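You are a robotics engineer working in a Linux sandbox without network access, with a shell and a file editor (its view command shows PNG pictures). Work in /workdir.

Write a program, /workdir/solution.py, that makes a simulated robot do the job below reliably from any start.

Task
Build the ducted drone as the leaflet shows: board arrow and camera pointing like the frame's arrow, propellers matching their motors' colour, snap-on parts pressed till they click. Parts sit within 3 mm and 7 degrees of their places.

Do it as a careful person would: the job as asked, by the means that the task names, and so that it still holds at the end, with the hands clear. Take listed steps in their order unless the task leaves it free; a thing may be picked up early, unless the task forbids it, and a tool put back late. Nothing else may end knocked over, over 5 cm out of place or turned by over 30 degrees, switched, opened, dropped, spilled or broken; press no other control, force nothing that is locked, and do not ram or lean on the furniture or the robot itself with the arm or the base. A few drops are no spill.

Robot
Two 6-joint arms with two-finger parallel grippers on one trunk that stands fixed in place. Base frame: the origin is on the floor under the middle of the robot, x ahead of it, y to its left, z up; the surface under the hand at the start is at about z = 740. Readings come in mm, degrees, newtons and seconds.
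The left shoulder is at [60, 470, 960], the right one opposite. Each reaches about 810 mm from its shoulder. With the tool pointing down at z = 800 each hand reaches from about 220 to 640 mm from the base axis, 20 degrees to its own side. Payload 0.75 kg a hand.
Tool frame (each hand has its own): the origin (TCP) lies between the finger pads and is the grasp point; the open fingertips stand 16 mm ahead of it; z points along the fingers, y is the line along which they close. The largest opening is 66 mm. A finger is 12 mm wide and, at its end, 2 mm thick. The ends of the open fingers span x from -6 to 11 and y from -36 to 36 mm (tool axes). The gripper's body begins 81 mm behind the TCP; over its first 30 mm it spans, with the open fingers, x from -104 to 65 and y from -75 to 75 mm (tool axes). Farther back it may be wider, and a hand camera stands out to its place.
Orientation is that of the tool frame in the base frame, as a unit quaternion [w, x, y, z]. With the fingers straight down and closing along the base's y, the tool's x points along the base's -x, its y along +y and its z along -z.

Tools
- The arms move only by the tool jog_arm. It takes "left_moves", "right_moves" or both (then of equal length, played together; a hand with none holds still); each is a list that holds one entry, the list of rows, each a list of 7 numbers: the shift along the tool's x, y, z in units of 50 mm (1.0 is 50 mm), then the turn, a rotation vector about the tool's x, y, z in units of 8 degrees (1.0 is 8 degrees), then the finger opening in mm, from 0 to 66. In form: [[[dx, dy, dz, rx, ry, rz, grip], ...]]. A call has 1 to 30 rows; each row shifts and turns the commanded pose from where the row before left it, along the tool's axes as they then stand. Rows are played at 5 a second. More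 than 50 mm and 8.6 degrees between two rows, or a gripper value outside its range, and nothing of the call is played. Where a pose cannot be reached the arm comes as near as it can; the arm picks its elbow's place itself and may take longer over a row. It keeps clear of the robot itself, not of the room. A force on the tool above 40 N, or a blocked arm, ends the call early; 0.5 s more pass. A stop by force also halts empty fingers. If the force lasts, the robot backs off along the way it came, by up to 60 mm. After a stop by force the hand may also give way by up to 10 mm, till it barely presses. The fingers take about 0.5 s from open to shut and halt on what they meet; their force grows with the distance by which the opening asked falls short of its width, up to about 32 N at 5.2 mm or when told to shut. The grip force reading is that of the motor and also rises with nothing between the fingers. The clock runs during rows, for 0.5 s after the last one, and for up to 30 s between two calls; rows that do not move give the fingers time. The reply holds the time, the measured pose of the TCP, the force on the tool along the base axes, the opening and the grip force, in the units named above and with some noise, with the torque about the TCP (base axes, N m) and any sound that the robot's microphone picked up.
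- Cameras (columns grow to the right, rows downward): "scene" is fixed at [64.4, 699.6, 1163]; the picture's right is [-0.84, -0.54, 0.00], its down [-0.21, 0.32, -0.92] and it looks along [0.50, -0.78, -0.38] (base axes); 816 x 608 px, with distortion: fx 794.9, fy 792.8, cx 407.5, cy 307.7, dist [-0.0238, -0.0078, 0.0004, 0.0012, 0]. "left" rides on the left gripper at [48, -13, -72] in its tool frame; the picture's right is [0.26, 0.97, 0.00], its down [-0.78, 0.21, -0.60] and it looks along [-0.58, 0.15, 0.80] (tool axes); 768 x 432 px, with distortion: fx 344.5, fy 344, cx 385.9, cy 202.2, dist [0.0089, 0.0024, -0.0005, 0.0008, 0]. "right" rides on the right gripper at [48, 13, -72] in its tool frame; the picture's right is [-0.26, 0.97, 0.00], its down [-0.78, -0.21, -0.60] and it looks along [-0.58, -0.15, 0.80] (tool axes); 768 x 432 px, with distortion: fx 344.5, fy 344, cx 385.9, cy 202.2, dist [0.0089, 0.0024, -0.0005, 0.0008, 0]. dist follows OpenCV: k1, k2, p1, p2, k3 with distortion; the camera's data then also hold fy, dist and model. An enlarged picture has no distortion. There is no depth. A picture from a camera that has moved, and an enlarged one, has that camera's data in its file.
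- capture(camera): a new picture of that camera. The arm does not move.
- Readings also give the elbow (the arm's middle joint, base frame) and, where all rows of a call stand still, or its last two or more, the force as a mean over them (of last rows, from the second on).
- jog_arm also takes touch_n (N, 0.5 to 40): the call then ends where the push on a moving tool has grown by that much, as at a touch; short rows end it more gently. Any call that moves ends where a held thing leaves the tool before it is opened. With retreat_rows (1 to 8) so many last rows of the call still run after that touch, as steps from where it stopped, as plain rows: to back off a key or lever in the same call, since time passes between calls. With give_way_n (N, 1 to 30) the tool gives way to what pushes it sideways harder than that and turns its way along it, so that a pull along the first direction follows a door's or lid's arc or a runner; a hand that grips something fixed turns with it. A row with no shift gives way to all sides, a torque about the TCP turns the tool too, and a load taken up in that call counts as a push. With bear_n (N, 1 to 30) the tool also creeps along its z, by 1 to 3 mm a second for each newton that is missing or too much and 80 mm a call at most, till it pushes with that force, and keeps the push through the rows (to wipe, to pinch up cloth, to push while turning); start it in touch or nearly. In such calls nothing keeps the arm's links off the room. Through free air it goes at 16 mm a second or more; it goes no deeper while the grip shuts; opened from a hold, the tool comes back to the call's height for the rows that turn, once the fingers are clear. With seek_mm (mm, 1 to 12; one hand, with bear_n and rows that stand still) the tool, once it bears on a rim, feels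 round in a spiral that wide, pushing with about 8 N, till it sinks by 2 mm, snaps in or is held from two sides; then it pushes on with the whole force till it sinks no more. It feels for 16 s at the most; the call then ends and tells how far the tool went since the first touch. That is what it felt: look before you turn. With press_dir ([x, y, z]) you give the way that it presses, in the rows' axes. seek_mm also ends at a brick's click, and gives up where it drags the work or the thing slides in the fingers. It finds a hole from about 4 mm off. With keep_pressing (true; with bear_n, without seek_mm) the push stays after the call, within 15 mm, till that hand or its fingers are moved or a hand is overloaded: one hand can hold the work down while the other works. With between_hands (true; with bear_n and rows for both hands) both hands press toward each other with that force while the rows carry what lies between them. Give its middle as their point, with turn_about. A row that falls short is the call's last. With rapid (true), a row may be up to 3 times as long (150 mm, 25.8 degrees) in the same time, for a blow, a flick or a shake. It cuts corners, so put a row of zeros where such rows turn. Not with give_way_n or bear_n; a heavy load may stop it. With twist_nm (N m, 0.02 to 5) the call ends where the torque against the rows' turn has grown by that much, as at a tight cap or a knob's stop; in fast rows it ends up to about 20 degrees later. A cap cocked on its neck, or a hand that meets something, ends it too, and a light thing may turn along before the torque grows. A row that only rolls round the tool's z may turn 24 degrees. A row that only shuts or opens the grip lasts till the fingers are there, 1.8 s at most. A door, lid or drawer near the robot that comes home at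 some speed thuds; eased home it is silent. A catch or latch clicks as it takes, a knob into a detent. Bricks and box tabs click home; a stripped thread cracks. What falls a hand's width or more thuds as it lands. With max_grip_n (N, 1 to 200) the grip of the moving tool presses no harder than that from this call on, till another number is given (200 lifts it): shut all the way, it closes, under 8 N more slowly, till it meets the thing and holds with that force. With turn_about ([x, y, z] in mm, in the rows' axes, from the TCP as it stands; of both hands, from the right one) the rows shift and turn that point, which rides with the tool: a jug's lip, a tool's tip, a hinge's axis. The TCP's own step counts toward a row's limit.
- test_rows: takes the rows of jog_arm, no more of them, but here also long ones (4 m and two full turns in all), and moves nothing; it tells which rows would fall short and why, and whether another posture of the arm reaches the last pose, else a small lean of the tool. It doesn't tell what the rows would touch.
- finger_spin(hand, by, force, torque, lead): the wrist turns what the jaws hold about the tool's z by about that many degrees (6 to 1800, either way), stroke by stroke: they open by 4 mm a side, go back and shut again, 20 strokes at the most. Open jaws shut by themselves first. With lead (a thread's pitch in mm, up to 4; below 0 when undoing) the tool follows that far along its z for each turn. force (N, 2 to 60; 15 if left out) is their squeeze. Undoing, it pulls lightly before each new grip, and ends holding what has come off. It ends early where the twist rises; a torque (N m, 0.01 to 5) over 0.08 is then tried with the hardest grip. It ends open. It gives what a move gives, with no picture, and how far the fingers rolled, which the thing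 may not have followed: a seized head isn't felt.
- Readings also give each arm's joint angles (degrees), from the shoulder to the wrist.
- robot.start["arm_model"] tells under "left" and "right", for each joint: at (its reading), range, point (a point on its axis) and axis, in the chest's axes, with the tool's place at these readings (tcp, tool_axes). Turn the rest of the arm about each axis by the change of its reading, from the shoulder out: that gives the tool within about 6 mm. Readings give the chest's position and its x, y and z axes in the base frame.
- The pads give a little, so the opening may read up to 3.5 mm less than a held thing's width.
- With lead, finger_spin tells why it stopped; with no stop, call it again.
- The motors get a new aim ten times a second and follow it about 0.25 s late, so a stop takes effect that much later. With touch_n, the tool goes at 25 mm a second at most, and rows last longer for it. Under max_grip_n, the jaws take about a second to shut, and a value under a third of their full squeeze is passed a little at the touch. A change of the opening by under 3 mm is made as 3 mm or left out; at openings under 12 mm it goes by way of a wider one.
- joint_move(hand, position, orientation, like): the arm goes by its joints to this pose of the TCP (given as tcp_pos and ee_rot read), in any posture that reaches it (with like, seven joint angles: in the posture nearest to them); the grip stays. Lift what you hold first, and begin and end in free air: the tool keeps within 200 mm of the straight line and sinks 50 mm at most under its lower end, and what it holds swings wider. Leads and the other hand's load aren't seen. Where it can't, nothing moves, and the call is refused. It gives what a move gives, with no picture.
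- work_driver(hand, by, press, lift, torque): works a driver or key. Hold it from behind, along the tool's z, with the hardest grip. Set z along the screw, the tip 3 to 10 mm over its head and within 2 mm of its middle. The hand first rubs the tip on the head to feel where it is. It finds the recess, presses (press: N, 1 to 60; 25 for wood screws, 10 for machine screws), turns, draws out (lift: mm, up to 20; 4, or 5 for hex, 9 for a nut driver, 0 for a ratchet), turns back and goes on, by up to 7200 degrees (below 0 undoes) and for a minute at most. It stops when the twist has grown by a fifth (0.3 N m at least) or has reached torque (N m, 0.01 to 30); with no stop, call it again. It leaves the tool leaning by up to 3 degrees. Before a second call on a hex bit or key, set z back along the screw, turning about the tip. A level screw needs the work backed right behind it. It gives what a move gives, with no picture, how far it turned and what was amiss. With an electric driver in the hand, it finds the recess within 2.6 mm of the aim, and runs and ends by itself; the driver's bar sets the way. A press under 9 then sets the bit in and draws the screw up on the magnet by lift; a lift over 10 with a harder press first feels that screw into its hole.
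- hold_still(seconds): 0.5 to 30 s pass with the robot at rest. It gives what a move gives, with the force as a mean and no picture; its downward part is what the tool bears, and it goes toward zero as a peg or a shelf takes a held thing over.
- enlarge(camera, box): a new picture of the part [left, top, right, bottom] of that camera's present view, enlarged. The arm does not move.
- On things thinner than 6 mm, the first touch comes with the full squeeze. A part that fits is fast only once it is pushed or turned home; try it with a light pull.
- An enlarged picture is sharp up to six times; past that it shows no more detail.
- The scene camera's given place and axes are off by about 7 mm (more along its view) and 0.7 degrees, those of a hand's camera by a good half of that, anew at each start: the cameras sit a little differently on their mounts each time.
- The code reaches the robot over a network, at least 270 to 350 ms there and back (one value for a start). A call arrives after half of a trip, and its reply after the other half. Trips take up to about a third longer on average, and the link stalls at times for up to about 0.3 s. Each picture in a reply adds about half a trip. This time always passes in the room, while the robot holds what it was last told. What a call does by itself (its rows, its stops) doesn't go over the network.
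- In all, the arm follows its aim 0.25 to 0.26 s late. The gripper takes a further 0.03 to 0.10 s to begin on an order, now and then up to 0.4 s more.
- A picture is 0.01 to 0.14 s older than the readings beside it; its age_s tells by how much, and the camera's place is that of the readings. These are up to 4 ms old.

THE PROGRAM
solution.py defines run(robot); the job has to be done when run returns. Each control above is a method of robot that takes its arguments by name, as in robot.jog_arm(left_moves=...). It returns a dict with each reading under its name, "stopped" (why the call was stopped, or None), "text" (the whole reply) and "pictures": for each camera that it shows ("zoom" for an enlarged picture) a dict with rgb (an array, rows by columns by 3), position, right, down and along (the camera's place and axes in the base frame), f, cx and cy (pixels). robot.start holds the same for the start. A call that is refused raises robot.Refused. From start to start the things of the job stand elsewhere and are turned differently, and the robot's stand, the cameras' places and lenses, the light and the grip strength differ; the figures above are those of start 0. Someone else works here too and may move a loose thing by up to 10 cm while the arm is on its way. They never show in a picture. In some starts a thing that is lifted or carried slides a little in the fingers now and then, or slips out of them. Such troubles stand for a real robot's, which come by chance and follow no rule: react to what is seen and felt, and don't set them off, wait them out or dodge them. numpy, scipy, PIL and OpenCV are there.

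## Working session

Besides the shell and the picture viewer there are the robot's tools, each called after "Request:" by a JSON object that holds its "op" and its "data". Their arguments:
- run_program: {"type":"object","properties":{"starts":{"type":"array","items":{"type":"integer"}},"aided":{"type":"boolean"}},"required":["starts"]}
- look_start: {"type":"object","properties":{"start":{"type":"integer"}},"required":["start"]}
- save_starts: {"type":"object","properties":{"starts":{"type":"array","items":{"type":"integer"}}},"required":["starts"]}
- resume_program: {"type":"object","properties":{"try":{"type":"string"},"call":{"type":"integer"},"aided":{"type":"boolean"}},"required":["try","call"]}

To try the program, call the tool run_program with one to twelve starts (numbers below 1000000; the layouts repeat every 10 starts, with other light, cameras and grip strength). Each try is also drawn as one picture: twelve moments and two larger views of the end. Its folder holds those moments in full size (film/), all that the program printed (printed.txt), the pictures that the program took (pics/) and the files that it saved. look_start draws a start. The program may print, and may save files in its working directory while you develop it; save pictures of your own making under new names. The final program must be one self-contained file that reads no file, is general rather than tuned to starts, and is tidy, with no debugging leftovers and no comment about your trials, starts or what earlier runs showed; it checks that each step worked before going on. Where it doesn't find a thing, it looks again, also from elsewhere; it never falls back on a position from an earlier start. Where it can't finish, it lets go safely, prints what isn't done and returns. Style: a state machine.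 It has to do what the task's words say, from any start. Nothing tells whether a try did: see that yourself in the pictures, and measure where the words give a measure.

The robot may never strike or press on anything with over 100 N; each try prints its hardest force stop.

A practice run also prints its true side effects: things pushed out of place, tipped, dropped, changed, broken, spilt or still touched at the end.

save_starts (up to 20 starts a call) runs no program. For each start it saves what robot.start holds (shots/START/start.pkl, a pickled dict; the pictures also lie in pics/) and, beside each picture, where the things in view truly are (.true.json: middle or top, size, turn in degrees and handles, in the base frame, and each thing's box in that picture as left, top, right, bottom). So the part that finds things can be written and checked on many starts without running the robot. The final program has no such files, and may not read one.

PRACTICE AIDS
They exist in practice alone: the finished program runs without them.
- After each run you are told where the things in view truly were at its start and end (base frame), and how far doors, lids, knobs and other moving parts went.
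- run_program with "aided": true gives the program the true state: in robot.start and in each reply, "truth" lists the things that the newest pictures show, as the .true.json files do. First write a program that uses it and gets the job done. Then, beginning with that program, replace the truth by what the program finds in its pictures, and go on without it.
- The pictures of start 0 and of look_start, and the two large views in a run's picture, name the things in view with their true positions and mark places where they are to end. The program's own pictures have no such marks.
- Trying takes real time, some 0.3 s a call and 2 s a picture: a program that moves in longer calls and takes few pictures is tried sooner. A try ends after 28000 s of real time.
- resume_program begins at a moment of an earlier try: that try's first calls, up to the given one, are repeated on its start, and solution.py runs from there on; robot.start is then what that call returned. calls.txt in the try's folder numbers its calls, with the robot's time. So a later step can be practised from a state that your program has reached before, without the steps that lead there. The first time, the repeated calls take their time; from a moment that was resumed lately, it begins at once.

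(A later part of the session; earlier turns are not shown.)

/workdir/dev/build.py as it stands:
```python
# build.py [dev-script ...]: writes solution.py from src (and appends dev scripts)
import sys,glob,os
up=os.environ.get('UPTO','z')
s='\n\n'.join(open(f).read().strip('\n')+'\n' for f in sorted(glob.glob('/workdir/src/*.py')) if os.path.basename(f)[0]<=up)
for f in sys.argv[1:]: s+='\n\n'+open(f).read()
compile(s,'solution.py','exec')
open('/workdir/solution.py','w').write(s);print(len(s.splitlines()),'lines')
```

```bash
cd /workdir; cat src/h_*.py | head -330
```

```text
# ---------------------------------------------------------------- the hands

FINGERS = {side: finger_shape(side) for side in (-1, 1)}
KNUCKLES = {side: knuckle_shape(side) for side in (-1, 1)}
FINGER_CLOUDS = {side: FINGERS[side].cloud(3.5) for side in (-1, 1)}
KNUCKLE_CLOUDS = {side: KNUCKLES[side].cloud(9) for side in (-1, 1)}
GRIPPER_CLOUD = gripper_shape().cloud(9)
PLAY = spread(0.25, 0.08)  # what the joints' offsets leave unexplained of the tool's pose


def spread_apart(clouds, opening):
    return np.concatenate([clouds[side] + side * opening / 2 * SIDEWAYS for side in (-1, 1)])


def finger_gap(points, opening):
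    """How near points in the tool's axes come to the fingers' ends."""
    folded = np.c_[points[:, 0], np.abs(points[:, 1]) - opening / 2, points[:, 2]]
    return FINGERS[1].outside(folded[points[:, 2] > -30]).min(initial=99.0)


class Hand(Arm):
    """An arm with its camera. It learns from its pictures where the tool truly is."""

    def __init__(self, robot, side, belief):
        super().__init__(robot, side)
        self.belief, self.gains = belief, np.ones(3)
        self.lens = View(robot.start["pictures"][side])
        self.mount, self.last_seen_from = inverse(self.read) @ self.lens.read, self.read
        belief.reset((self, "joints"), np.diag((np.array([0.8, 0.5, 0.5, 2, 2, 2]) * DEG) ** 2))
        belief.reset((self, "play"), PLAY)
        belief.reset((self, "mount"), spread(4, 0.4))

    def pose(self):
        return nudged(self.forward(self.joints + self.belief[self, "joints"]), self.belief[self, "play"])

    def camera_in_tool(self):
        return nudged(self.mount, self.belief[self, "mount"])

    def camera(self):
        return self.pose() @ self.camera_in_tool()

    def reading_for(self, T):
        """What the readings say when the tool truly stands at T."""
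        return self.forward(self.solve(T) - self.belief[self, "joints"])

    def reaches(self, T, margin=0.0):
        return self.comfortable(self.solve(T) - self.belief[self, "joints"], margin)

    def fingers(self, shapes):
        return [(shapes[side], pose(side * self.width / 2 * SIDEWAYS)) for side in (-1, 1)]

    def fingers_in_view(self):
        tool = inverse(self.camera_in_tool())
        return [(shape, tool @ T) for shape, T in self.fingers(FINGERS) + self.fingers(KNUCKLES)]

    def picture(self, points=None, border=6.0):
        """A picture of everything, or enlarged round some points with a border in mm."""
        size = np.array([self.lens.width, self.lens.height])
        low, high = np.zeros(2), size
        if points is not None:
            seen = carry(inverse(self.camera()), points)
            pixels = np.clip(self.lens.project(seen), 0, size)
            wanted = np.ptp(pixels, axis=0) + 2 * border * self.lens.f / max(seen[:, 2].mean(), 50)
            half = size / 2 * np.clip((wanted / size).max(), 0.22, 1)
            middle = np.clip((pixels.min(0) + pixels.max(0)) / 2, half, size - half)
            low, high = middle - half, middle + half
        reply = self.robot.enlarge(camera=self.side, box=np.r_[low, high].round().astype(int).tolist())
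        self.listen(reply)
        view = View(reply["pictures"]["zoom"], self.gains)
        self.take_reading(view.read @ inverse(self.mount))
        moved = gap(self.read, self.last_seen_from)
        keep = np.exp(-norm(moved[:3]) / 120 - norm(moved[3:]) / (45 * DEG) - 0.02)
        self.belief.loosen((self, "play"), PLAY * (1 - keep ** 2), keep)
        self.last_seen_from = self.read
        return view

    def sight_fingers(self, opening):
        """Take a picture of the fingers at an opening. Gives a function that fits the tool's pose to it."""
        self.grip(opening)
        view, fingers, knuckles = self.picture(), self.fingers(FINGERS), self.fingers(KNUCKLES)
        gains = balance(view.rgb)
        view.rgb *= np.float32(gains)
        self.gains = self.gains * gains
        silhouette = copy.copy(view)
        silhouette.rgb = np.maximum(view.rgb, np.float32(0.5 * np.percentile(view.rgb, 75)))

        def fitted(guess, covariance, start, coarse=()):
            for picture, reaches in [(silhouette, reaches) for reaches in coarse] + [(view, (4,))]:
                hiding = [(shape, start @ T) for shape, T in knuckles]
                fit = Fit(picture, fingers, guess, covariance, hiding, view.read[2, :3], reaches, start)
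                start = fit.pose
            return fit

        return fitted

    def calibrate(self):
        """Find the white balance, and where the camera sits: from the open fingers, checked on the narrowed ones."""
        narrow, wide = self.sight_fingers(20), self.sight_fingers(OPEN)
        guess, slope, before = self.belief.predict(lambda: inverse(self.camera_in_tool()))
        before = before + spread(0.2, 0.12)
        fits = [wide(guess, before, shifted(guess, shift), ((40, 24), (16, 8)))
                for shift in itertools.product((-6, 0, 6), (-6, 0, 6), (-8, 0, 8))]
        qualities = [min(fit.quality, narrow(fit.pose, spread(0.15, 0.05), fit.pose).quality) for fit in fits]
        best = fits[np.argmax(qualities)]
        if max(qualities) > SURE:
            self.belief.absorb(slope, gap(best.pose, guess), before, best.covariance)
        return max(qualities) > SURE
```

```bash
cd /workdir; cat src/i_bench.py
```

```text
# ---------------------------------------------------------------- finding and following the parts

CORNER, EXTENT, CELL = np.array([150.0, -650.0]), (360, 560), 2.0  # the top view of the bench, x by y


def cell_places(height):
    x, y = np.meshgrid(*(CORNER[k] + CELL * np.arange(EXTENT[k]) for k in (0, 1)), indexing="ij")
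    return np.stack([x, y, np.full(EXTENT, TABLE + height)], -1)


def paint_misfits(view, hidden):
    """For each paint and pixel, how unlikely the one is at the other."""
    colour = tint(view.rgb)
    colour[..., 2] -= np.median(colour[~hidden, 2])
    misfits = []
    for red, blue, red_spread, blue_spread, wall, top, _ in TINTS:
        spreads = np.float32([red_spread + 0.02, blue_spread + 0.02, 0.35])
        misfit = (((colour - np.float32([red, blue, wall + top / 2])) / spreads) ** 2).sum(-1)
        misfits.append(misfit + np.log(spreads.prod()))
    return np.array(misfits)


def ring_response(brightness, clear, radius):
    """How much of a circle round each cell is lined by edges."""
    dx, dy = (cv2.Sobel(brightness, cv2.CV_32F, *order) / 8 * clear for order in ((0, 1), (1, 0)))
    strength = dx ** 2 + dy ** 2 + 0.015 ** 2
    half = int(radius / CELL) + 4
    x, y = np.mgrid[-half:half + 1, -half:half + 1] * CELL
    ring = np.exp(-((np.hypot(x, y) - radius) / 3) ** 2)
    ring, angle = ring / ring.sum(), 2 * np.arctan2(y, x)
    return (cv2.filter2D((dx ** 2 - dy ** 2) / strength, -1, ring * np.cos(angle))
            + cv2.filter2D(2 * dx * dy / strength, -1, ring * np.sin(angle)))


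def hints(view, camera, paints, hidden, part):
    """Points of the camera's frame where the picture hints at a part, the likeliest first."""
    kind = part.kind
    points = carry(inverse(camera), cell_places(kind.paint_height))
    pixels = view.project(points)
    clear = view.contains(pixels) & (points[..., 2] > 60) & (sample(np.float32(hidden), pixels) == 0)
    responses = []
    if kind is DUCT:
        inner = cv2.erode(np.float32(clear), np.ones((3, 3)))
        responses.append(ring_response(sample(tint(view.rgb)[..., 2], pixels), inner, kind.radius - 1) - 0.2)
    if kind is not DUCT or part.fallen:
        painted = sample(np.float32(paints == PAINTS.index(kind.paint)), pixels) * clear
        responses.append(cv2.GaussianBlur(painted, (0, 0), kind.radius * 0.42 / CELL) - (0.04 if part.fallen else 0.14))
    found = []
    for response in responses:
        peaks = (response >= cv2.dilate(response, np.ones((13, 13)))) & (response > 0) & (norm(points) < 520)
        found += list(points[peaks][np.argsort(-response[peaks])[:kind.count + 5]])
    if not part.fallen or part.last_place is None:
        return found
    origin = carry(inverse(camera), part.last_place)
    if kind.radius > 40 and origin[2] > 60 and view.contains(view.project(origin), 60):
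        found = [origin] + [point for point in found if norm(point - origin) > 20]
    return sorted(found, key=lambda point: norm(point - origin))


def distinct(kind, fits):
    """Some fits, given as (quality, pose), with the best first and without those that are much like a better one."""
    kept = []
    for quality, T in sorted(fits, key=lambda fit: -fit[0]):
        if quality > 0 and not any(kind.alike(T, other) for _, other in kept):
            kept.append((quality, T))
    return kept


def picture_noise(view, T, size):
    """What a fitted pose errs by however sharp the fit is, most of all in the distance that its size tells."""
    along = np.r_[T[:3, 3] * (0.003 + 0.6 * T[2, 3] / (view.f * size)), 0, 0, 0]
    return spread(0.06, 0.15) + np.outer(along, along)


class Bench:
    """The hands, the parts that they have found, and those that they have yet to find."""

    def __init__(self, robot):
        self.belief, self.parts = Belief(), []
        self.lost = [Part(kind, self.belief) for kind in KINDS for _ in range(kind.count)]
        self.left, self.right = (Hand(robot, side, self.belief) for side in ("left", "right"))
        self.squeeze = 0  # by so many mm the fingers may push other parts aside, where there is no other way

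    def lose(self, part, fallen=False):
        if part in self.parts:
            T = part.pose()
            part.last_place = np.r_[T[:2, 3], TABLE + part.kind.paint_height]
            part.oriented, part.fallen = not part.kind.lookalikes, fallen
            part.stand(T)
            self.parts.remove(part)
            self.lost.append(part)

    def find(self, part):
        self.lost.remove(part)
        self.parts.append(part)

    def held_by(self, holder):
        return [part for part in self.parts if part.holder is holder]

    def load(self, hand):
        return [member for part in self.held_by(hand) for member in self.group(part)[0]]

    def group(self, part, without=None):
        """A part with what it holds, and their shapes in its axes."""
        riders = [other for other in self.held_by(part) if other is not without]
        return [part] + riders, [(part.kind.shape, np.eye(4))] + [(other.kind.shape, other.local()) for other in riders]

    def bodies(self, hand, point, reach, without=()):
        """The known parts within reach of a point, in the frame of a hand's camera."""
        world = inverse(hand.camera())
        return [(part.kind.shape, world @ part.pose()) for part in self.parts
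                if part not in without and norm(part.place() - point) < reach]

    def scenery(self, hand, subjects):
        """All that may hide the subjects from a hand's camera."""
        return hand.fingers_in_view() + self.bodies(hand, subjects[0].place(), 200, subjects)

    def track(self, hand, view, part, span=0.0, turns=(np.zeros(3),), without=None, least=SEEN):
        """Fit a part and what it holds to a picture and learn from that. True if it was seen.

        With a span, it is also looked for that many mm round its place, in these turns about its holder's axes.
        """
        def in_camera():
            return inverse(hand.camera()) @ part.pose()

        group, members = self.group(part, without)
        others, up, anchor = self.scenery(hand, group), hand.camera()[2, :3], part.anchor
        anchors, guesses = [nudged(anchor, np.r_[0, 0, 0, swing]) for swing in turns], []
        for part.anchor in anchors:
            guesses.append(in_camera())
        depth = guesses[0][2, 3]
        starts = [(0, 0, guesses[0])] + (scan(view, members, guesses, others, up, span)[:3] if span else [])
        best, quality = None, least
        for _, number, start in starts if depth > 40 else []:
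            part.anchor = anchors[number]
            guess, slope, before = self.belief.predict(in_camera)
            before = before + picture_noise(view, guess, part.kind.size)
            fit = Fit(view, members, guess, before, others, up, (int(np.clip(3 * view.f / depth, 8, 24)), 7, 4), start)
            fit = fit.improved() if span and quality < SURE else fit
            step = gap(fit.pose, guess)
            if fit.quality > quality and fit.count >= 40 and step @ np.linalg.solve(before, step) < 40:
                anchor, quality, best = part.anchor, fit.quality, (slope, step, before, fit.covariance)
        part.anchor = anchor
        if best:
            self.belief.absorb(*best)
            if part.holder is None and not part.standing:
                self.settle(part)
        return best is not None

    def beneath(self, part):
        """The relief of the other parts that a part may rest on."""
        free = self.load(self.left) + self.load(self.right) + self.group(part)[0]
        return Relief(clouds(other for other in self.parts if other not in free), 6)

    def covered(self, part):
        """Whether a tumbled part lies over a part."""
        tumbled = [other for other in self.held_by(None) if not other.standing and other is not part]
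        return Relief(clouds(tumbled)).clearance(carry(part.pose(), part.kind.cloud)) < 0

    def settle(self, part):
        """A tumbled part does not reach into the table, and touches it unless it lies on another."""
        cloud = carry(part.pose(), part.kind.cloud)
        lowest, height = pose(part.kind.cloud[cloud[:, 2].argmin()]), TABLE + part.kind.feet
        if cloud[:, 2].min() < height or self.beneath(part).clearance(cloud) > 4:
            self.belief.pin_height(lambda: part.pose() @ lowest, height, 0.4)

    def uncertainty(self, hand, part):
        """By about how many mm a part may be off from where a hand expects it."""
        _, _, covariance = self.belief.predict(lambda: inverse(hand.camera()) @ part.pose())
        return np.sqrt(np.linalg.eigvalsh(covariance[:3, :3])[-1])

    def observe(self, hand, part, without=None, wide=False):
        """Take a picture of a part and track it; where that fails, allow for its having been pushed or slid."""
        points = part.kind.shape.points
        if not wide and self.track(hand, hand.picture(carry(part.pose(), points)), part, without=without, least=SURE):
            return True
        angles = np.array([0, -10, 10, -20, 20, -30, 30, -40, 40]) * DEG
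        if part.holder is hand:
            span, turns = 8, np.r_[np.outer(angles, SIDEWAYS), np.outer(angles[1:], part.local()[:3, 2])]
        else:
            span, turns = min(16 + 2 * self.uncertainty(hand, part), 45), np.outer(angles, UP)
        part.doubt(span / 2, 8)
        return self.track(hand, hand.picture(carry(part.pose(), points), border=span + 4), part, span, turns, without)

    def mispainted(self, hand, view, part, poses):
        """For some poses of a part: how many square mm of a picture do not show the paints that they then should."""
        pixels = np.mgrid[0:view.width:3, 0:view.height:3].reshape(2, -1).T
        misfits = paint_misfits(view, np.zeros(view.rgb.shape[:2], bool))[:, pixels[:, 1], pixels[:, 0]]
        misfits = np.minimum(misfits - misfits.min(0), 8) / 8
        world, (group, members) = inverse(hand.camera()), self.group(part)
        others = hand.fingers_in_view() + self.bodies(hand, poses[0][:3, 3], 200, group)
        paints = [cast(view, [(shape, world @ T @ M) for shape, M in members] + others, pixels)[2] for T in poses]
        return np.take_along_axis(misfits, np.array(paints), 0).sum(1) * (3 * (world @ poses[0])[2, 3] / view.f) ** 2

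    def orient(self, hand, part):
        """Of the turns in which a part has much the same outline, take the one whose paints are clearly seen."""
        view = hand.picture(carry(part.pose(), part.kind.shape.points))
        turns = [level(0, 0, 0, angle * DEG) for angle in (0, *part.kind.lookalikes)]
        areas = self.mispainted(hand, view, part, [part.pose() @ swing for swing in turns])
        best, second = np.argsort(areas)[:2]
        if best:
            part.anchor = part.anchor @ turns[best]
            part.doubt(2, 4)
        part.oriented = areas[second] - areas[best] > 12

    def unexplained(self, hand, view):
        """The paints of a picture apart from those of the known parts, and where the hand and its load hide it."""
        hidden, world = np.zeros(view.rgb.shape[:2], np.uint8), inverse(hand.camera())
        for shape, T in hand.fingers_in_view() + [(part.kind.shape, world @ part.pose()) for part in self.load(hand)]:
            hull = cv2.convexHull(np.clip(view.project(carry(T, shape.points)), -3e4, 3e4).astype(np.int32))
            cv2.fillConvexPoly(hidden, hull, 1)
        hidden = cv2.dilate(hidden, np.ones((9, 9))) > 0
        paints = np.where(hidden, GROUND, paint_misfits(view, hidden)[:PAINTS.index("gold")].argmin(0))
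        rows, columns = np.mgrid[0:view.height:2, 0:view.width:2]
        known = hand.fingers_in_view() + self.bodies(hand, hand.camera()[:3, 3], 520)
        expected = cast(view, known, np.c_[columns.ravel(), rows.ravel()])[2].reshape(rows.shape)
        expected = np.where(expected == PAINTS.index("gloss"), PAINTS.index("black"), expected)
        for paint in np.unique(expected):
            mask = cv2.resize(cv2.dilate(np.uint8(expected == paint), np.ones((3, 3))), paints.shape[::-1])
            paints[(paints == paint) & (mask > 0)] = GROUND
        return paints, hidden

    def discover(self, hand):
        """Look for the missing parts in a hand's present view. Gives a fallen one's possible poses, if any are seen."""
        for part in self.held_by(None):
            seen = carry(inverse(hand.camera()), part.place())
            if hand.lens.contains(hand.lens.project(seen), 20) and 60 < seen[2] and self.uncertainty(hand, part) > 6:
                self.observe(hand, part, wide=True)
        view = hand.picture()
        paints, hidden = self.unexplained(hand, view)
        missing = {part.kind: part for part in sorted(self.lost, key=lambda part: part.fallen)}
        points = {kind: hints(view, hand.camera(), paints, hidden, part) for kind, part in missing.items()}
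        standing = [(kind, point) for kind in missing if not missing[kind].fallen for point in points[kind]]
        for kind, point in sorted(standing, key=lambda hint: norm(hint[1])):
            part = next((part for part in self.lost if part.kind is kind), None)
            if part and self.examine(hand, view, part, point):
                self.find(part)
        for kind, part in missing.items():
            suspects = self.suspect(hand, part, points[kind]) if part.fallen else None
            if suspects:
                return part, suspects
        return None

    def taken(self, part, T):
        """Whether another part of the same kind is known to stand where a part would be at a pose."""
        return any(norm(other.place() - T[:3, 3]) < (1.2 * part.kind.radius if part.kind is DUCT else 16)
                   for other in self.parts if other.kind is part.kind)

    def examine(self, hand, view, part, point):
        """Try a standing part where a ray of the picture hints at one. True if a closer look agrees."""
        camera, kind = hand.camera(), part.kind
        part.stand(pose(on_level(camera, point, TABLE + kind.paint_height)))
        if self.taken(part, part.pose()):
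            return False
        world, yaws = inverse(camera), kind.yaws(9)
        guesses = [world @ kind.standing(*part.place()[:2], yaw) for yaw in yaws]
        group, members = self.group(part)
        results = scan(view, members, guesses, self.scenery(hand, group), world[:3, 2], 6 + 0.3 * kind.radius)
        if not results or results[0][0] < 0.25:
            return False
        part.stand(pose(on_level(camera, results[0][2][:3, 3], TABLE + kind.feet)))
        if self.taken(part, part.pose()):
            return False
        close = hand.picture(carry(part.pose(), kind.shape.points), border=14)
        return self.track(hand, close, part, 10, yaws[:, None] * UP) and not self.taken(part, part.pose())

    def suspect(self, hand, part, points):
        """The poses in which a fallen part might lie at some hints, as (quality, pose) with the best first."""
        fits = []
        for point in points[:4]:
            fits = distinct(part.kind, fits + self.poses_at(hand, part, point))
            if fits and fits[0][0] > SURE:
                break
        if not fits or fits[0][0] < 0.34:
            return []
        return [(quality, T) for quality, T in fits if quality > 0.28 and norm(T[:3, 3] - fits[0][1][:3, 3]) < 70][:6]

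    def poses_at(self, hand, part, point):
        """Try a part in all attitudes where a ray hints at it, and vary the best. Gives (quality, pose), best first."""
        kind, camera = part.kind, hand.camera()
        world, (group, members) = inverse(camera), self.group(part)
        span, spot = 8 + 0.6 * kind.radius, on_level(camera, point, TABLE + 20)
        view = hand.picture(spot + (1.4 * kind.size + span) * np.r_[np.eye(3)[:2], -np.eye(3)[:2]])
        known, random = self.bodies(hand, spot, 200, group), np.random.default_rng(0)

        def tried(poses, span, density, count):
            guesses = [world @ T for T in poses]
            results = scan(view, members, guesses, hand.fingers_in_view(), world[:3, 2], span, density, known)
            return [self.try_pose(hand, view, part, camera @ T, spread(12, 15)) for _, _, T in results[:count]]

        def placed(rotation, lift):
            mark = rotation[:, 2] * kind.paint_height
            return pose(on_level(camera, point, kind.resting(0, 0, rotation)[2, 3] + mark[2] + lift) - mark, rotation)

        def varied(T):
            step = np.r_[unit(T[:3, 3] - camera[:3, 3]) * random.normal(0, 7), random.normal(0, 9 * DEG, 3)]
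            return nudged(T @ level(0, 0, 0, random.uniform(-45, 45) * DEG * (kind is DUCT)), step)

        crowded = any(norm(other.place() - spot) < other.kind.radius + kind.size + 15 for other in self.parts)
        fits = tried([placed(turn(UP * yaw), 0) for yaw in kind.yaws(6)], span, 1.4, 3)
        poses = [placed(rotation, lift) for rotation in kind.attitudes() for lift in ((6, 28) if crowded else (0,))]
        fits += tried(poses, span, 6.5 / np.sqrt(kind.size), 24)
        for _ in range(3):
            fits = distinct(kind, fits)
            if fits and 0.15 < fits[0][0] < 0.7:
                fits += [fit for _, T in fits[:3] for fit in tried([varied(T) for _ in range(40)], 9, 1.4, 3)]
        fits += [self.try_pose(hand, view, part, T, spread(6, 6), 3) for _, T in distinct(kind, fits)[:2]]
        return distinct(kind, fits)

    def try_pose(self, hand, view, part, T, doubt, span=0.0):
        """Fit a part to a picture and learn nothing. Gives a quality, 0 where it cannot rest, and the pose."""
        camera, (group, members) = hand.camera(), self.group(part)
        guess, up = inverse(camera) @ T, camera[2, :3]
        others = hand.fingers_in_view() + self.bodies(hand, T[:3, 3], 150, group)
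        start = (scan(view, members, [guess], others, up, span) if span else []) or [(0, 0, guess)]
        reach = int(np.clip(4 * view.f / max(guess[2, 3], 40), 8, 28))
        fit = Fit(view, members, guess, doubt, others, up, (reach, reach // 2 + 2, 7, 4), start[0][2])
        fit = fit.improved() if span else fit
        T = camera @ fit.pose
        cloud = carry(T, part.kind.cloud)
        rests = cloud[:, 2].min() > TABLE - 8 and self.beneath(part).clearance(cloud, 0) < 7 + part.kind.feet
        doubled = any(part.kind.alike(T, other.pose(), 12) for other in self.parts if other.kind is part.kind)
        if not fit.quality or not rests or doubled:
            return 0.0, T
        length = fit.outline.clarity.sum() * 3 * guess[2, 3] / view.f
        in_view = view.contains(view.project(carry(fit.pose, part.kind.cloud[::20]))).mean()
        return fit.quality * length / (length + 0.6 * part.kind.size) * min(in_view / 0.7, 1), T

    def confirm(self, hand, part, suspects):
        """Look at a fallen part's possible poses from another side, and take the best if that fits here too."""
        kind = part.kind
        view = hand.picture(np.concatenate([carry(T, kind.shape.points) for _, T in suspects[:3]]), border=14)
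        trials = [(first, *self.try_pose(hand, view, part, T, spread(6, 6), 12)) for first, T in suspects]
        areas = self.mispainted(hand, view, part, [T for _, _, T in trials])
        merits = [first + second for first, second, _ in trials] - np.minimum((areas - areas.min()) / 500, 0.2)
        first, second, T = trials[np.argmax(merits)]
        if second < 0.33 or first + second < 0.76:
            return
        if lean_of(T) < 5 * DEG and abs(T[2, 3] - TABLE - kind.feet) < 3:
            part.stand(T)
        else:
            part.attach(None, T, spread(10, 6))
        if self.track(hand, view, part):
            self.find(part)


def on_level(camera, point, z):
    """Where a camera's ray through a point of its own frame meets a height."""
    ray = camera[:3, :3] @ point
    return camera[:3, 3] + ray * (z - camera[2, 3]) / min(ray[2], -1e-6)
```

```bash
cd /workdir; sed -n 28,155p src/f_arm.py; sed -n '/^class Way/,$p' src/j_plan.py; sed -n 216,242p src/g_parts.py
```

```text
        self.sounds = []
        self.hear(start)
        self.command, self.opening, self.command_known = self.read, OPEN, False

    def listen(self, reply):
        for line in reply.get("text", "").splitlines():
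            if line.startswith("heard"):
                self.sounds += [word for word in re.findall("[a-z]+", line) if word in ("snap", "pop")]

    def hear(self, reply):
        self.reply, self.width, self.force = reply, reply[self.side + "_grip_width"], reply[self.side + "_force"]
        self.listen(reply)
        self.take_reading(reported_pose(reply, self.side))

    def clicked(self):
        """Whether a part has snapped on since the sounds were last cleared, and not popped off again."""
        return self.sounds[-1:] == ["snap"]

    def take_reading(self, T):
        self.read, self.joints = T, self.solve(T)

    def forward(self, q):
        waist = turn(UP * q[0])
        forearm = waist @ turn(SIDEWAYS * (q[1] + q[2]))
        R = forearm @ turn(UP * q[3]) @ turn(SIDEWAYS * q[4]) @ turn(UP * q[5])
        elbow = self.shoulder + self.upper * waist @ turn(SIDEWAYS * (q[1] + self.crook))[:, 2]
        return pose(elbow + self.fore * forearm[:, 2] + self.palm * R[:, 2], R)

    def solve(self, T):
        """The joint angles for a pose, elbow up. Out of reach, the arm is straight."""
        span = T[:3, 3] - self.palm * T[:3, 2] - self.shoulder
        length = np.clip(norm(span), 50, self.upper + self.fore - 0.1)
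        slope = np.arctan2(norm(span[:2]), span[2])
        upper = slope - np.arccos((self.upper ** 2 + length ** 2 - self.fore ** 2) / (2 * self.upper * length))
        fore = slope + np.arccos((self.fore ** 2 + length ** 2 - self.upper ** 2) / (2 * self.fore * length))
        waist = np.arctan2(span[1], span[0])
        R = (turn(UP * waist) @ turn(SIDEWAYS * fore)).T @ T[:3, :3]
        return np.array([waist, upper - self.crook, fore - upper + self.crook,
                         np.arctan2(R[1, 2], R[0, 2]), lean_of(R), np.arctan2(R[2, 1], -R[2, 0])])

    def comfortable(self, q, margin=0.0):
        slack = np.array([3, 2, 6, 5, 3, 6]) * DEG * margin
        return bool((q > self.limits[:, 0] + slack).all() and (q < self.limits[:, 1] - slack).all())

    def bearing(self, point):
        return np.arctan2(point[1] - self.shoulder[1], point[0] - self.shoulder[0])

    def distance(self, point):
        return norm(point[..., :2] - self.shoulder[:2])

    def posed(self, point, roll=0.0, lean=(0, 0, 0)):
        """The tool at a point, pointing down but for a lean. At roll 0 its camera is on the shoulder's side."""
        return pose(point, turn(lean) @ turn(UP * (self.bearing(point) - roll)) @ DOWN)

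    def attitude(self, T):
        """The roll and the lean of a pose."""
        lean = aligning(-UP, T[:3, 2])
        return wrap(self.bearing(T[:3, 3]) - yaw_of(lean.T @ T[:3, :3] @ DOWN)), turn_vector(lean)

    def route(self, start, end, stride):
        """Poses from start to end, rolling the way round that the wrist allows."""
        first, last = (np.hstack([T[:3, 3], *self.attitude(T)]) for T in (start, end))
        change = last - first
        swing = abs(change[3]) + norm(change[4:]) + abs(self.bearing(last) - self.bearing(first))
        count = int(max(norm(change[:3]) / stride, swing / (7.5 * DEG))) + 1
        return [self.posed(s[:3], s[3], s[4:]) for s in first + np.outer(np.arange(1, count + 1) / count, change)]

    @staticmethod
    def leads(q):
        """By how much each joint's command must differ from it before it starts to move back, and on."""
        back = np.array([-0.1, -1.0, -0.55, -0.15, -0.2, -0.15]) * DEG
        on = np.array([0.1, -0.15, -0.3, 0.15, 0.0, 0.15]) * DEG
        back[1], on[1] = back[1] - 0.022 * max(q[1], 0), on[1] - 0.01 * max(q[1], 0)
        return back, on

    def command_for(self, T, heading):
        """The command under which the readings come to T after a climb (1) or a descent (-1), or rest there (0)."""
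        q = self.solve(T)
        back, on = self.leads(q)
        lead = (back + on) / 2
        lead[1] += heading * (back[1] - on[1]) / 2
        return self.forward(q + lead)

    def play(self, poses, rest=0, **options):
        """Send the command through these poses. Gives the reason if the call was stopped."""
        path = [self.command]
        for T in poses:
            last, step = path[-1], gap(T, path[-1])
            count = int(max(norm(step[:3]) / 45, norm(step[3:]) / (8 * DEG))) + 1
            path += [nudged(last, step * (k + 1) / count) for k in range(count)]
        path = path[1:] + path[-1:] * rest
        for first in range(0, len(path), 30):
            rows = []
            for T in path[first:first + 30]:
                step = inverse(self.command) @ T
                rows.append(np.r_[step[:3, 3] / 50, turn_vector(step[:3, :3]) / (8 * DEG), self.opening].tolist())
                self.command = T
            self.hear(self.robot.jog_arm(**{self.side + "_moves": [rows]}, **options))
            if self.reply["stopped"] or "out of reach" in self.reply["text"]:
                self.command, self.command_known = self.read, False
                return self.reply["stopped"] or "out of reach"
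        return None

    def slope(self, probe):
        """How a pose that rides on the tool moves with each joint."""
        here = self.forward(self.joints) @ probe
        return np.transpose([gap(self.forward(self.joints + step) @ probe, here) for step in np.eye(6) * 1e-5]) / 1e-5

    def bear(self, force, probe):
        """Push straight down on what the tool rests on with so many newtons more."""
        q = self.solve(self.command) - self.slope(probe)[2] * force / STIFFNESS
        return self.play(self.route(self.command, self.forward(q), 4), rest=2)

    def climb(self, shift, stride=10):
        """Take up the shoulder's slack, then move the tool by a shift."""
        poses = [self.read] + self.route(self.read, shifted(self.read, shift), stride)
        poses = [self.command_for(T, 1) for T in poses]
        return self.play(self.route(self.command, poses[0], 20) + poses[1:])

    def anchor(self, T):
        """Go to a pose near by through the joints, after which the command is known again."""
        x, y, z, w = Rotation.from_matrix(T[:3, :3]).as_quat().tolist()
        self.hear(self.robot.joint_move(hand=self.side, position=T[:3, 3].tolist(), orientation=[w, x, y, z]))
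        self.command, self.command_known = T, True

    def grip(self, opening, **options):
        self.opening = float(np.clip(opening, 0, OPEN))
        return self.play([], 4, **options)
class Way:
    """The way down to a goal for a pose that rides on a tool (the probe).

    A joint that has to turn back first loses several mm to friction. So down to the entry height the way slants,
    which keeps every joint sliding in one direction, and the steering only hurries them or holds them back.
    """

    def __init__(self, hand, goal, probe, up=UP, entry=0.0):
        self.hand, self.goal, self.probe, self.up, self.entry = hand, goal, probe, up, entry
        self.sides = turn(UP * hand.bearing(goal[:3, 3])).T[:2]
        outward = self.sides[0] @ up < -0.07 or hand.distance(goal[:3, 3]) > 560
        self.sides *= np.where([outward, self.sides[1] @ up < 0], -1, 1)[:, None]
        self.slant = np.maximum(np.array([0.25 if outward else 0.2, 0.1]) - self.sides @ up, 0) @ self.sides

    def at(self, far):
        return shifted(self.goal, far * self.up + max(far - self.entry, 0) * self.slant)

    def tool(self, far):
        return self.at(far) @ inverse(self.probe)

    def standing(self):
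        """How far up the way the probe is, and the level shift that would put it on the way."""
        here = (self.hand.pose() @ self.probe)[:3, 3]
        far = (here[2] - self.goal[2, 3]) / self.up[2]
        return far, self.at(far)[:3, 3] - here

    def line_up(self, far):
        """Come afresh, from farther up, to a point of the way."""
        hand = self.hand
        command = nudged(hand.command @ self.probe, gap(self.at(far), hand.pose() @ self.probe)) @ inverse(self.probe)
        behind = shifted(command, 18 * UP + np.array([7, 3.5]) @ self.sides)
        checked(hand.play(hand.route(hand.command, behind, 15) + [behind] + hand.route(behind, command, 5), 2))

    def glide(self, height, guided=-np.inf):
        """Go down in even steps to a height, or until something is met. Below the guided height, the parts steer.

        Gives how far up the way the probe has stayed, and how far beside it.
        """
        trail = []
        while True:
            far, aside = self.standing()
            trail.append(far)
            met = self.hand.force[2] > FIRM or (len(trail) > 4 and trail[-4] - far < 1)
            if met or far < height + 0.7 or len(trail) > 50:
                return far, norm(aside)
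            step = (self.at(far - min(2, far - height + 0.3)) - self.at(far))[:3, 3] + 0.5 * aside * (far > guided)
            step -= np.maximum(self.sides @ step - 0.08, 0) @ self.sides
            checked(self.hand.play([shifted(self.hand.command, step)], 1))


def grasping(hand, place, grip):
    """The way of the fingers to a grip of a part that lies at a place."""
    return Way(hand, place, inverse(grip.tool), -(place @ grip.tool)[:3, 2])


class Room:
    """Answers whether a hand can work on one part among the others."""

    def __init__(self, bench, part):
        group, _ = bench.group(part)
        self.part, self.floor = part, max(CLUTTER, part.kind.top + part.kind.feet) if part.standing else 2.0
        self.own = carry(inverse(part.pose()), np.concatenate(clouds(group)))
        others = clouds(other for other in bench.parts if other not in group)
        self.relief, self.points = Relief(others), np.concatenate([np.zeros((0, 3)), *others])
        self.squeeze = bench.squeeze

    def slack(self, hand, tool, grip, margin=1.0):
        """By how many mm the fingers pass the other parts on their way to this pose; below 0 if they do not."""
        way = Way(hand, tool, np.eye(4), -tool[:3, 2])
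        if not all(hand.reaches(T, margin) for T in (tool, way.at(APPROACH), shifted(tool, 60 * UP))):
            return -np.inf
        bulk = np.concatenate([carry(way.at(far), GRIPPER_CLOUD) for far in (0, APPROACH)])
        knuckles = carry(tool, spread_apart(KNUCKLE_CLOUDS, grip.opening))
        if (bulk[:, 0].min() < ROBOT_FRONT + 5 * margin or self.relief.clearance(bulk, self.floor) < 3 + 3 * margin
                or self.relief.clearance(knuckles, 0) < 2 * margin
                or carry(tool, spread_apart(FINGER_CLOUDS, grip.opening))[:, 2].min() < TABLE + margin):
            return -np.inf
        near = self.points[norm(self.points - tool[:3, 3]) < 90]
        stages = [(0, grip.width), (0, (grip.width + grip.opening) / 2)]
        stages += [(far, grip.opening) for far in (0, 10, 22, 36)]
        return self.squeeze + min(finger_gap(carry(inverse(way.at(far)), near), opening) for far, opening in stages)

    def allows(self, hand, tool, grip, margin=1.0):
        return self.slack(hand, tool, grip, margin) > 1.2 * margin - 0.3

    def suits(self, grip):
        """Whether the fingers get round the part itself and shut on nothing but the place meant."""
        before = carry(inverse(grip.tool), self.own)
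        return (finger_gap(carry(grip.held, self.own), grip.width + 2) > 0
                and all(finger_gap(before + far * UP, grip.opening) > 0.7 for far in (0, 8, 16)))

    def cost(self, hand, place, grip):
        """How awkward a grip is: to take, to stand the part up with, and for having failed before."""
        tool = place @ grip.tool
        if tool_lean(tool) > STEEPEST or not hand.reaches(tool, 1):
            return np.inf
        later = max(tool_lean(inverse(grip.held)) - self.part.kind.steady * (lean_of(place) > 5 * DEG), 0)
        failures = sum(norm(gap(grip.tool, other.tool) * np.repeat([1, 25], 3)) < 12
                       for other in self.part.failed_grips)
        return (grip.cost + (tool_lean(tool) ** 2 + later ** 2) / (21 * DEG) ** 2 + 3 * failures
                + (hand.attitude(tool)[0] / (100 * DEG)) ** 2)

    def grips(self, hand, place, choice=None, least=0.9):
        """The grips of a choice that are open to a hand if the part lies at a place, the best first."""
        choice = choice or self.part.kind.grips
        queue = [(self.cost(hand, place, grip), number, False) for number, grip in enumerate(choice)]
        heapq.heapify(queue)
        while queue and queue[0][0] < np.inf:
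            cost, number, measured = heapq.heappop(queue)
            grip = choice[number]
            if measured:
                yield grip
            elif self.suits(grip):
                slack = self.slack(hand, place @ grip.tool, grip)
                if slack > least:
                    heapq.heappush(queue, (cost + 1.5 * max(ROOMY - slack, 0), number, True))


def free_spots(parts, radius, keep_out=()):
    """Points of the table in front of the robot where a disc touches none of the parts and no (middle, radius)."""
    x, y = np.mgrid[290:561:10, -520:101:10].reshape(2, -1)
    spots = np.c_[x, y].astype(float)
    for middle, size in [(part.place(), part.kind.radius) for part in parts] + list(keep_out):
        spots = spots[norm(spots - middle[:2]) > size + radius]
    return spots

    def stand(self, T, shift=25, angle=10):
        """Put the part upright on the table under a pose, with this much doubt about its place and turn."""
        self.attach(None, self.kind.standing(T[0, 3], T[1, 3], yaw_of(T)),
                    spread((shift, shift, 0.3), (0.15, 0.15, angle)))
        self.standing = True

    def doubt(self, shift, angle):
        """Allow for the part's having moved by about so many mm and degrees, in the ways that it can."""
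        if self.standing:
            self.belief.loosen(self, spread((shift, shift, 0), (0, 0, angle)))
        elif isinstance(self.holder, Arm):
            self.belief.loosen(self, spread((shift, shift / 8, shift), (angle / 3, angle, angle / 3)))
        else:
            self.belief.loosen(self, spread((shift, shift, shift / 2), (angle / 2, angle / 2, angle)))

    def local(self):
        return nudged(self.anchor, self.belief[self])

    def pose(self):
        return self.local() if self.holder is None else self.holder.pose() @ self.local()

    def place(self):
        return self.pose()[:3, 3]

    def middle(self):
        return carry(self.pose(), self.kind.middle)
```

```bash
cd /workdir; python3 dev/build.py dev/x_log.py; python3 - <<'E'
import cv2,numpy as np
T=[cv2.resize(cv2.imread(f'runs/034_start6144/pics/{n}_zoom.png'),(768,432)) for n in (1219,1240,1241,1251,1276,1283)]
cv2.imwrite('/tmp/a.png',np.vstack([np.hstack(T[i:i+2]) for i in (0,2,4)]))
E
```

```text
2479 lines
```

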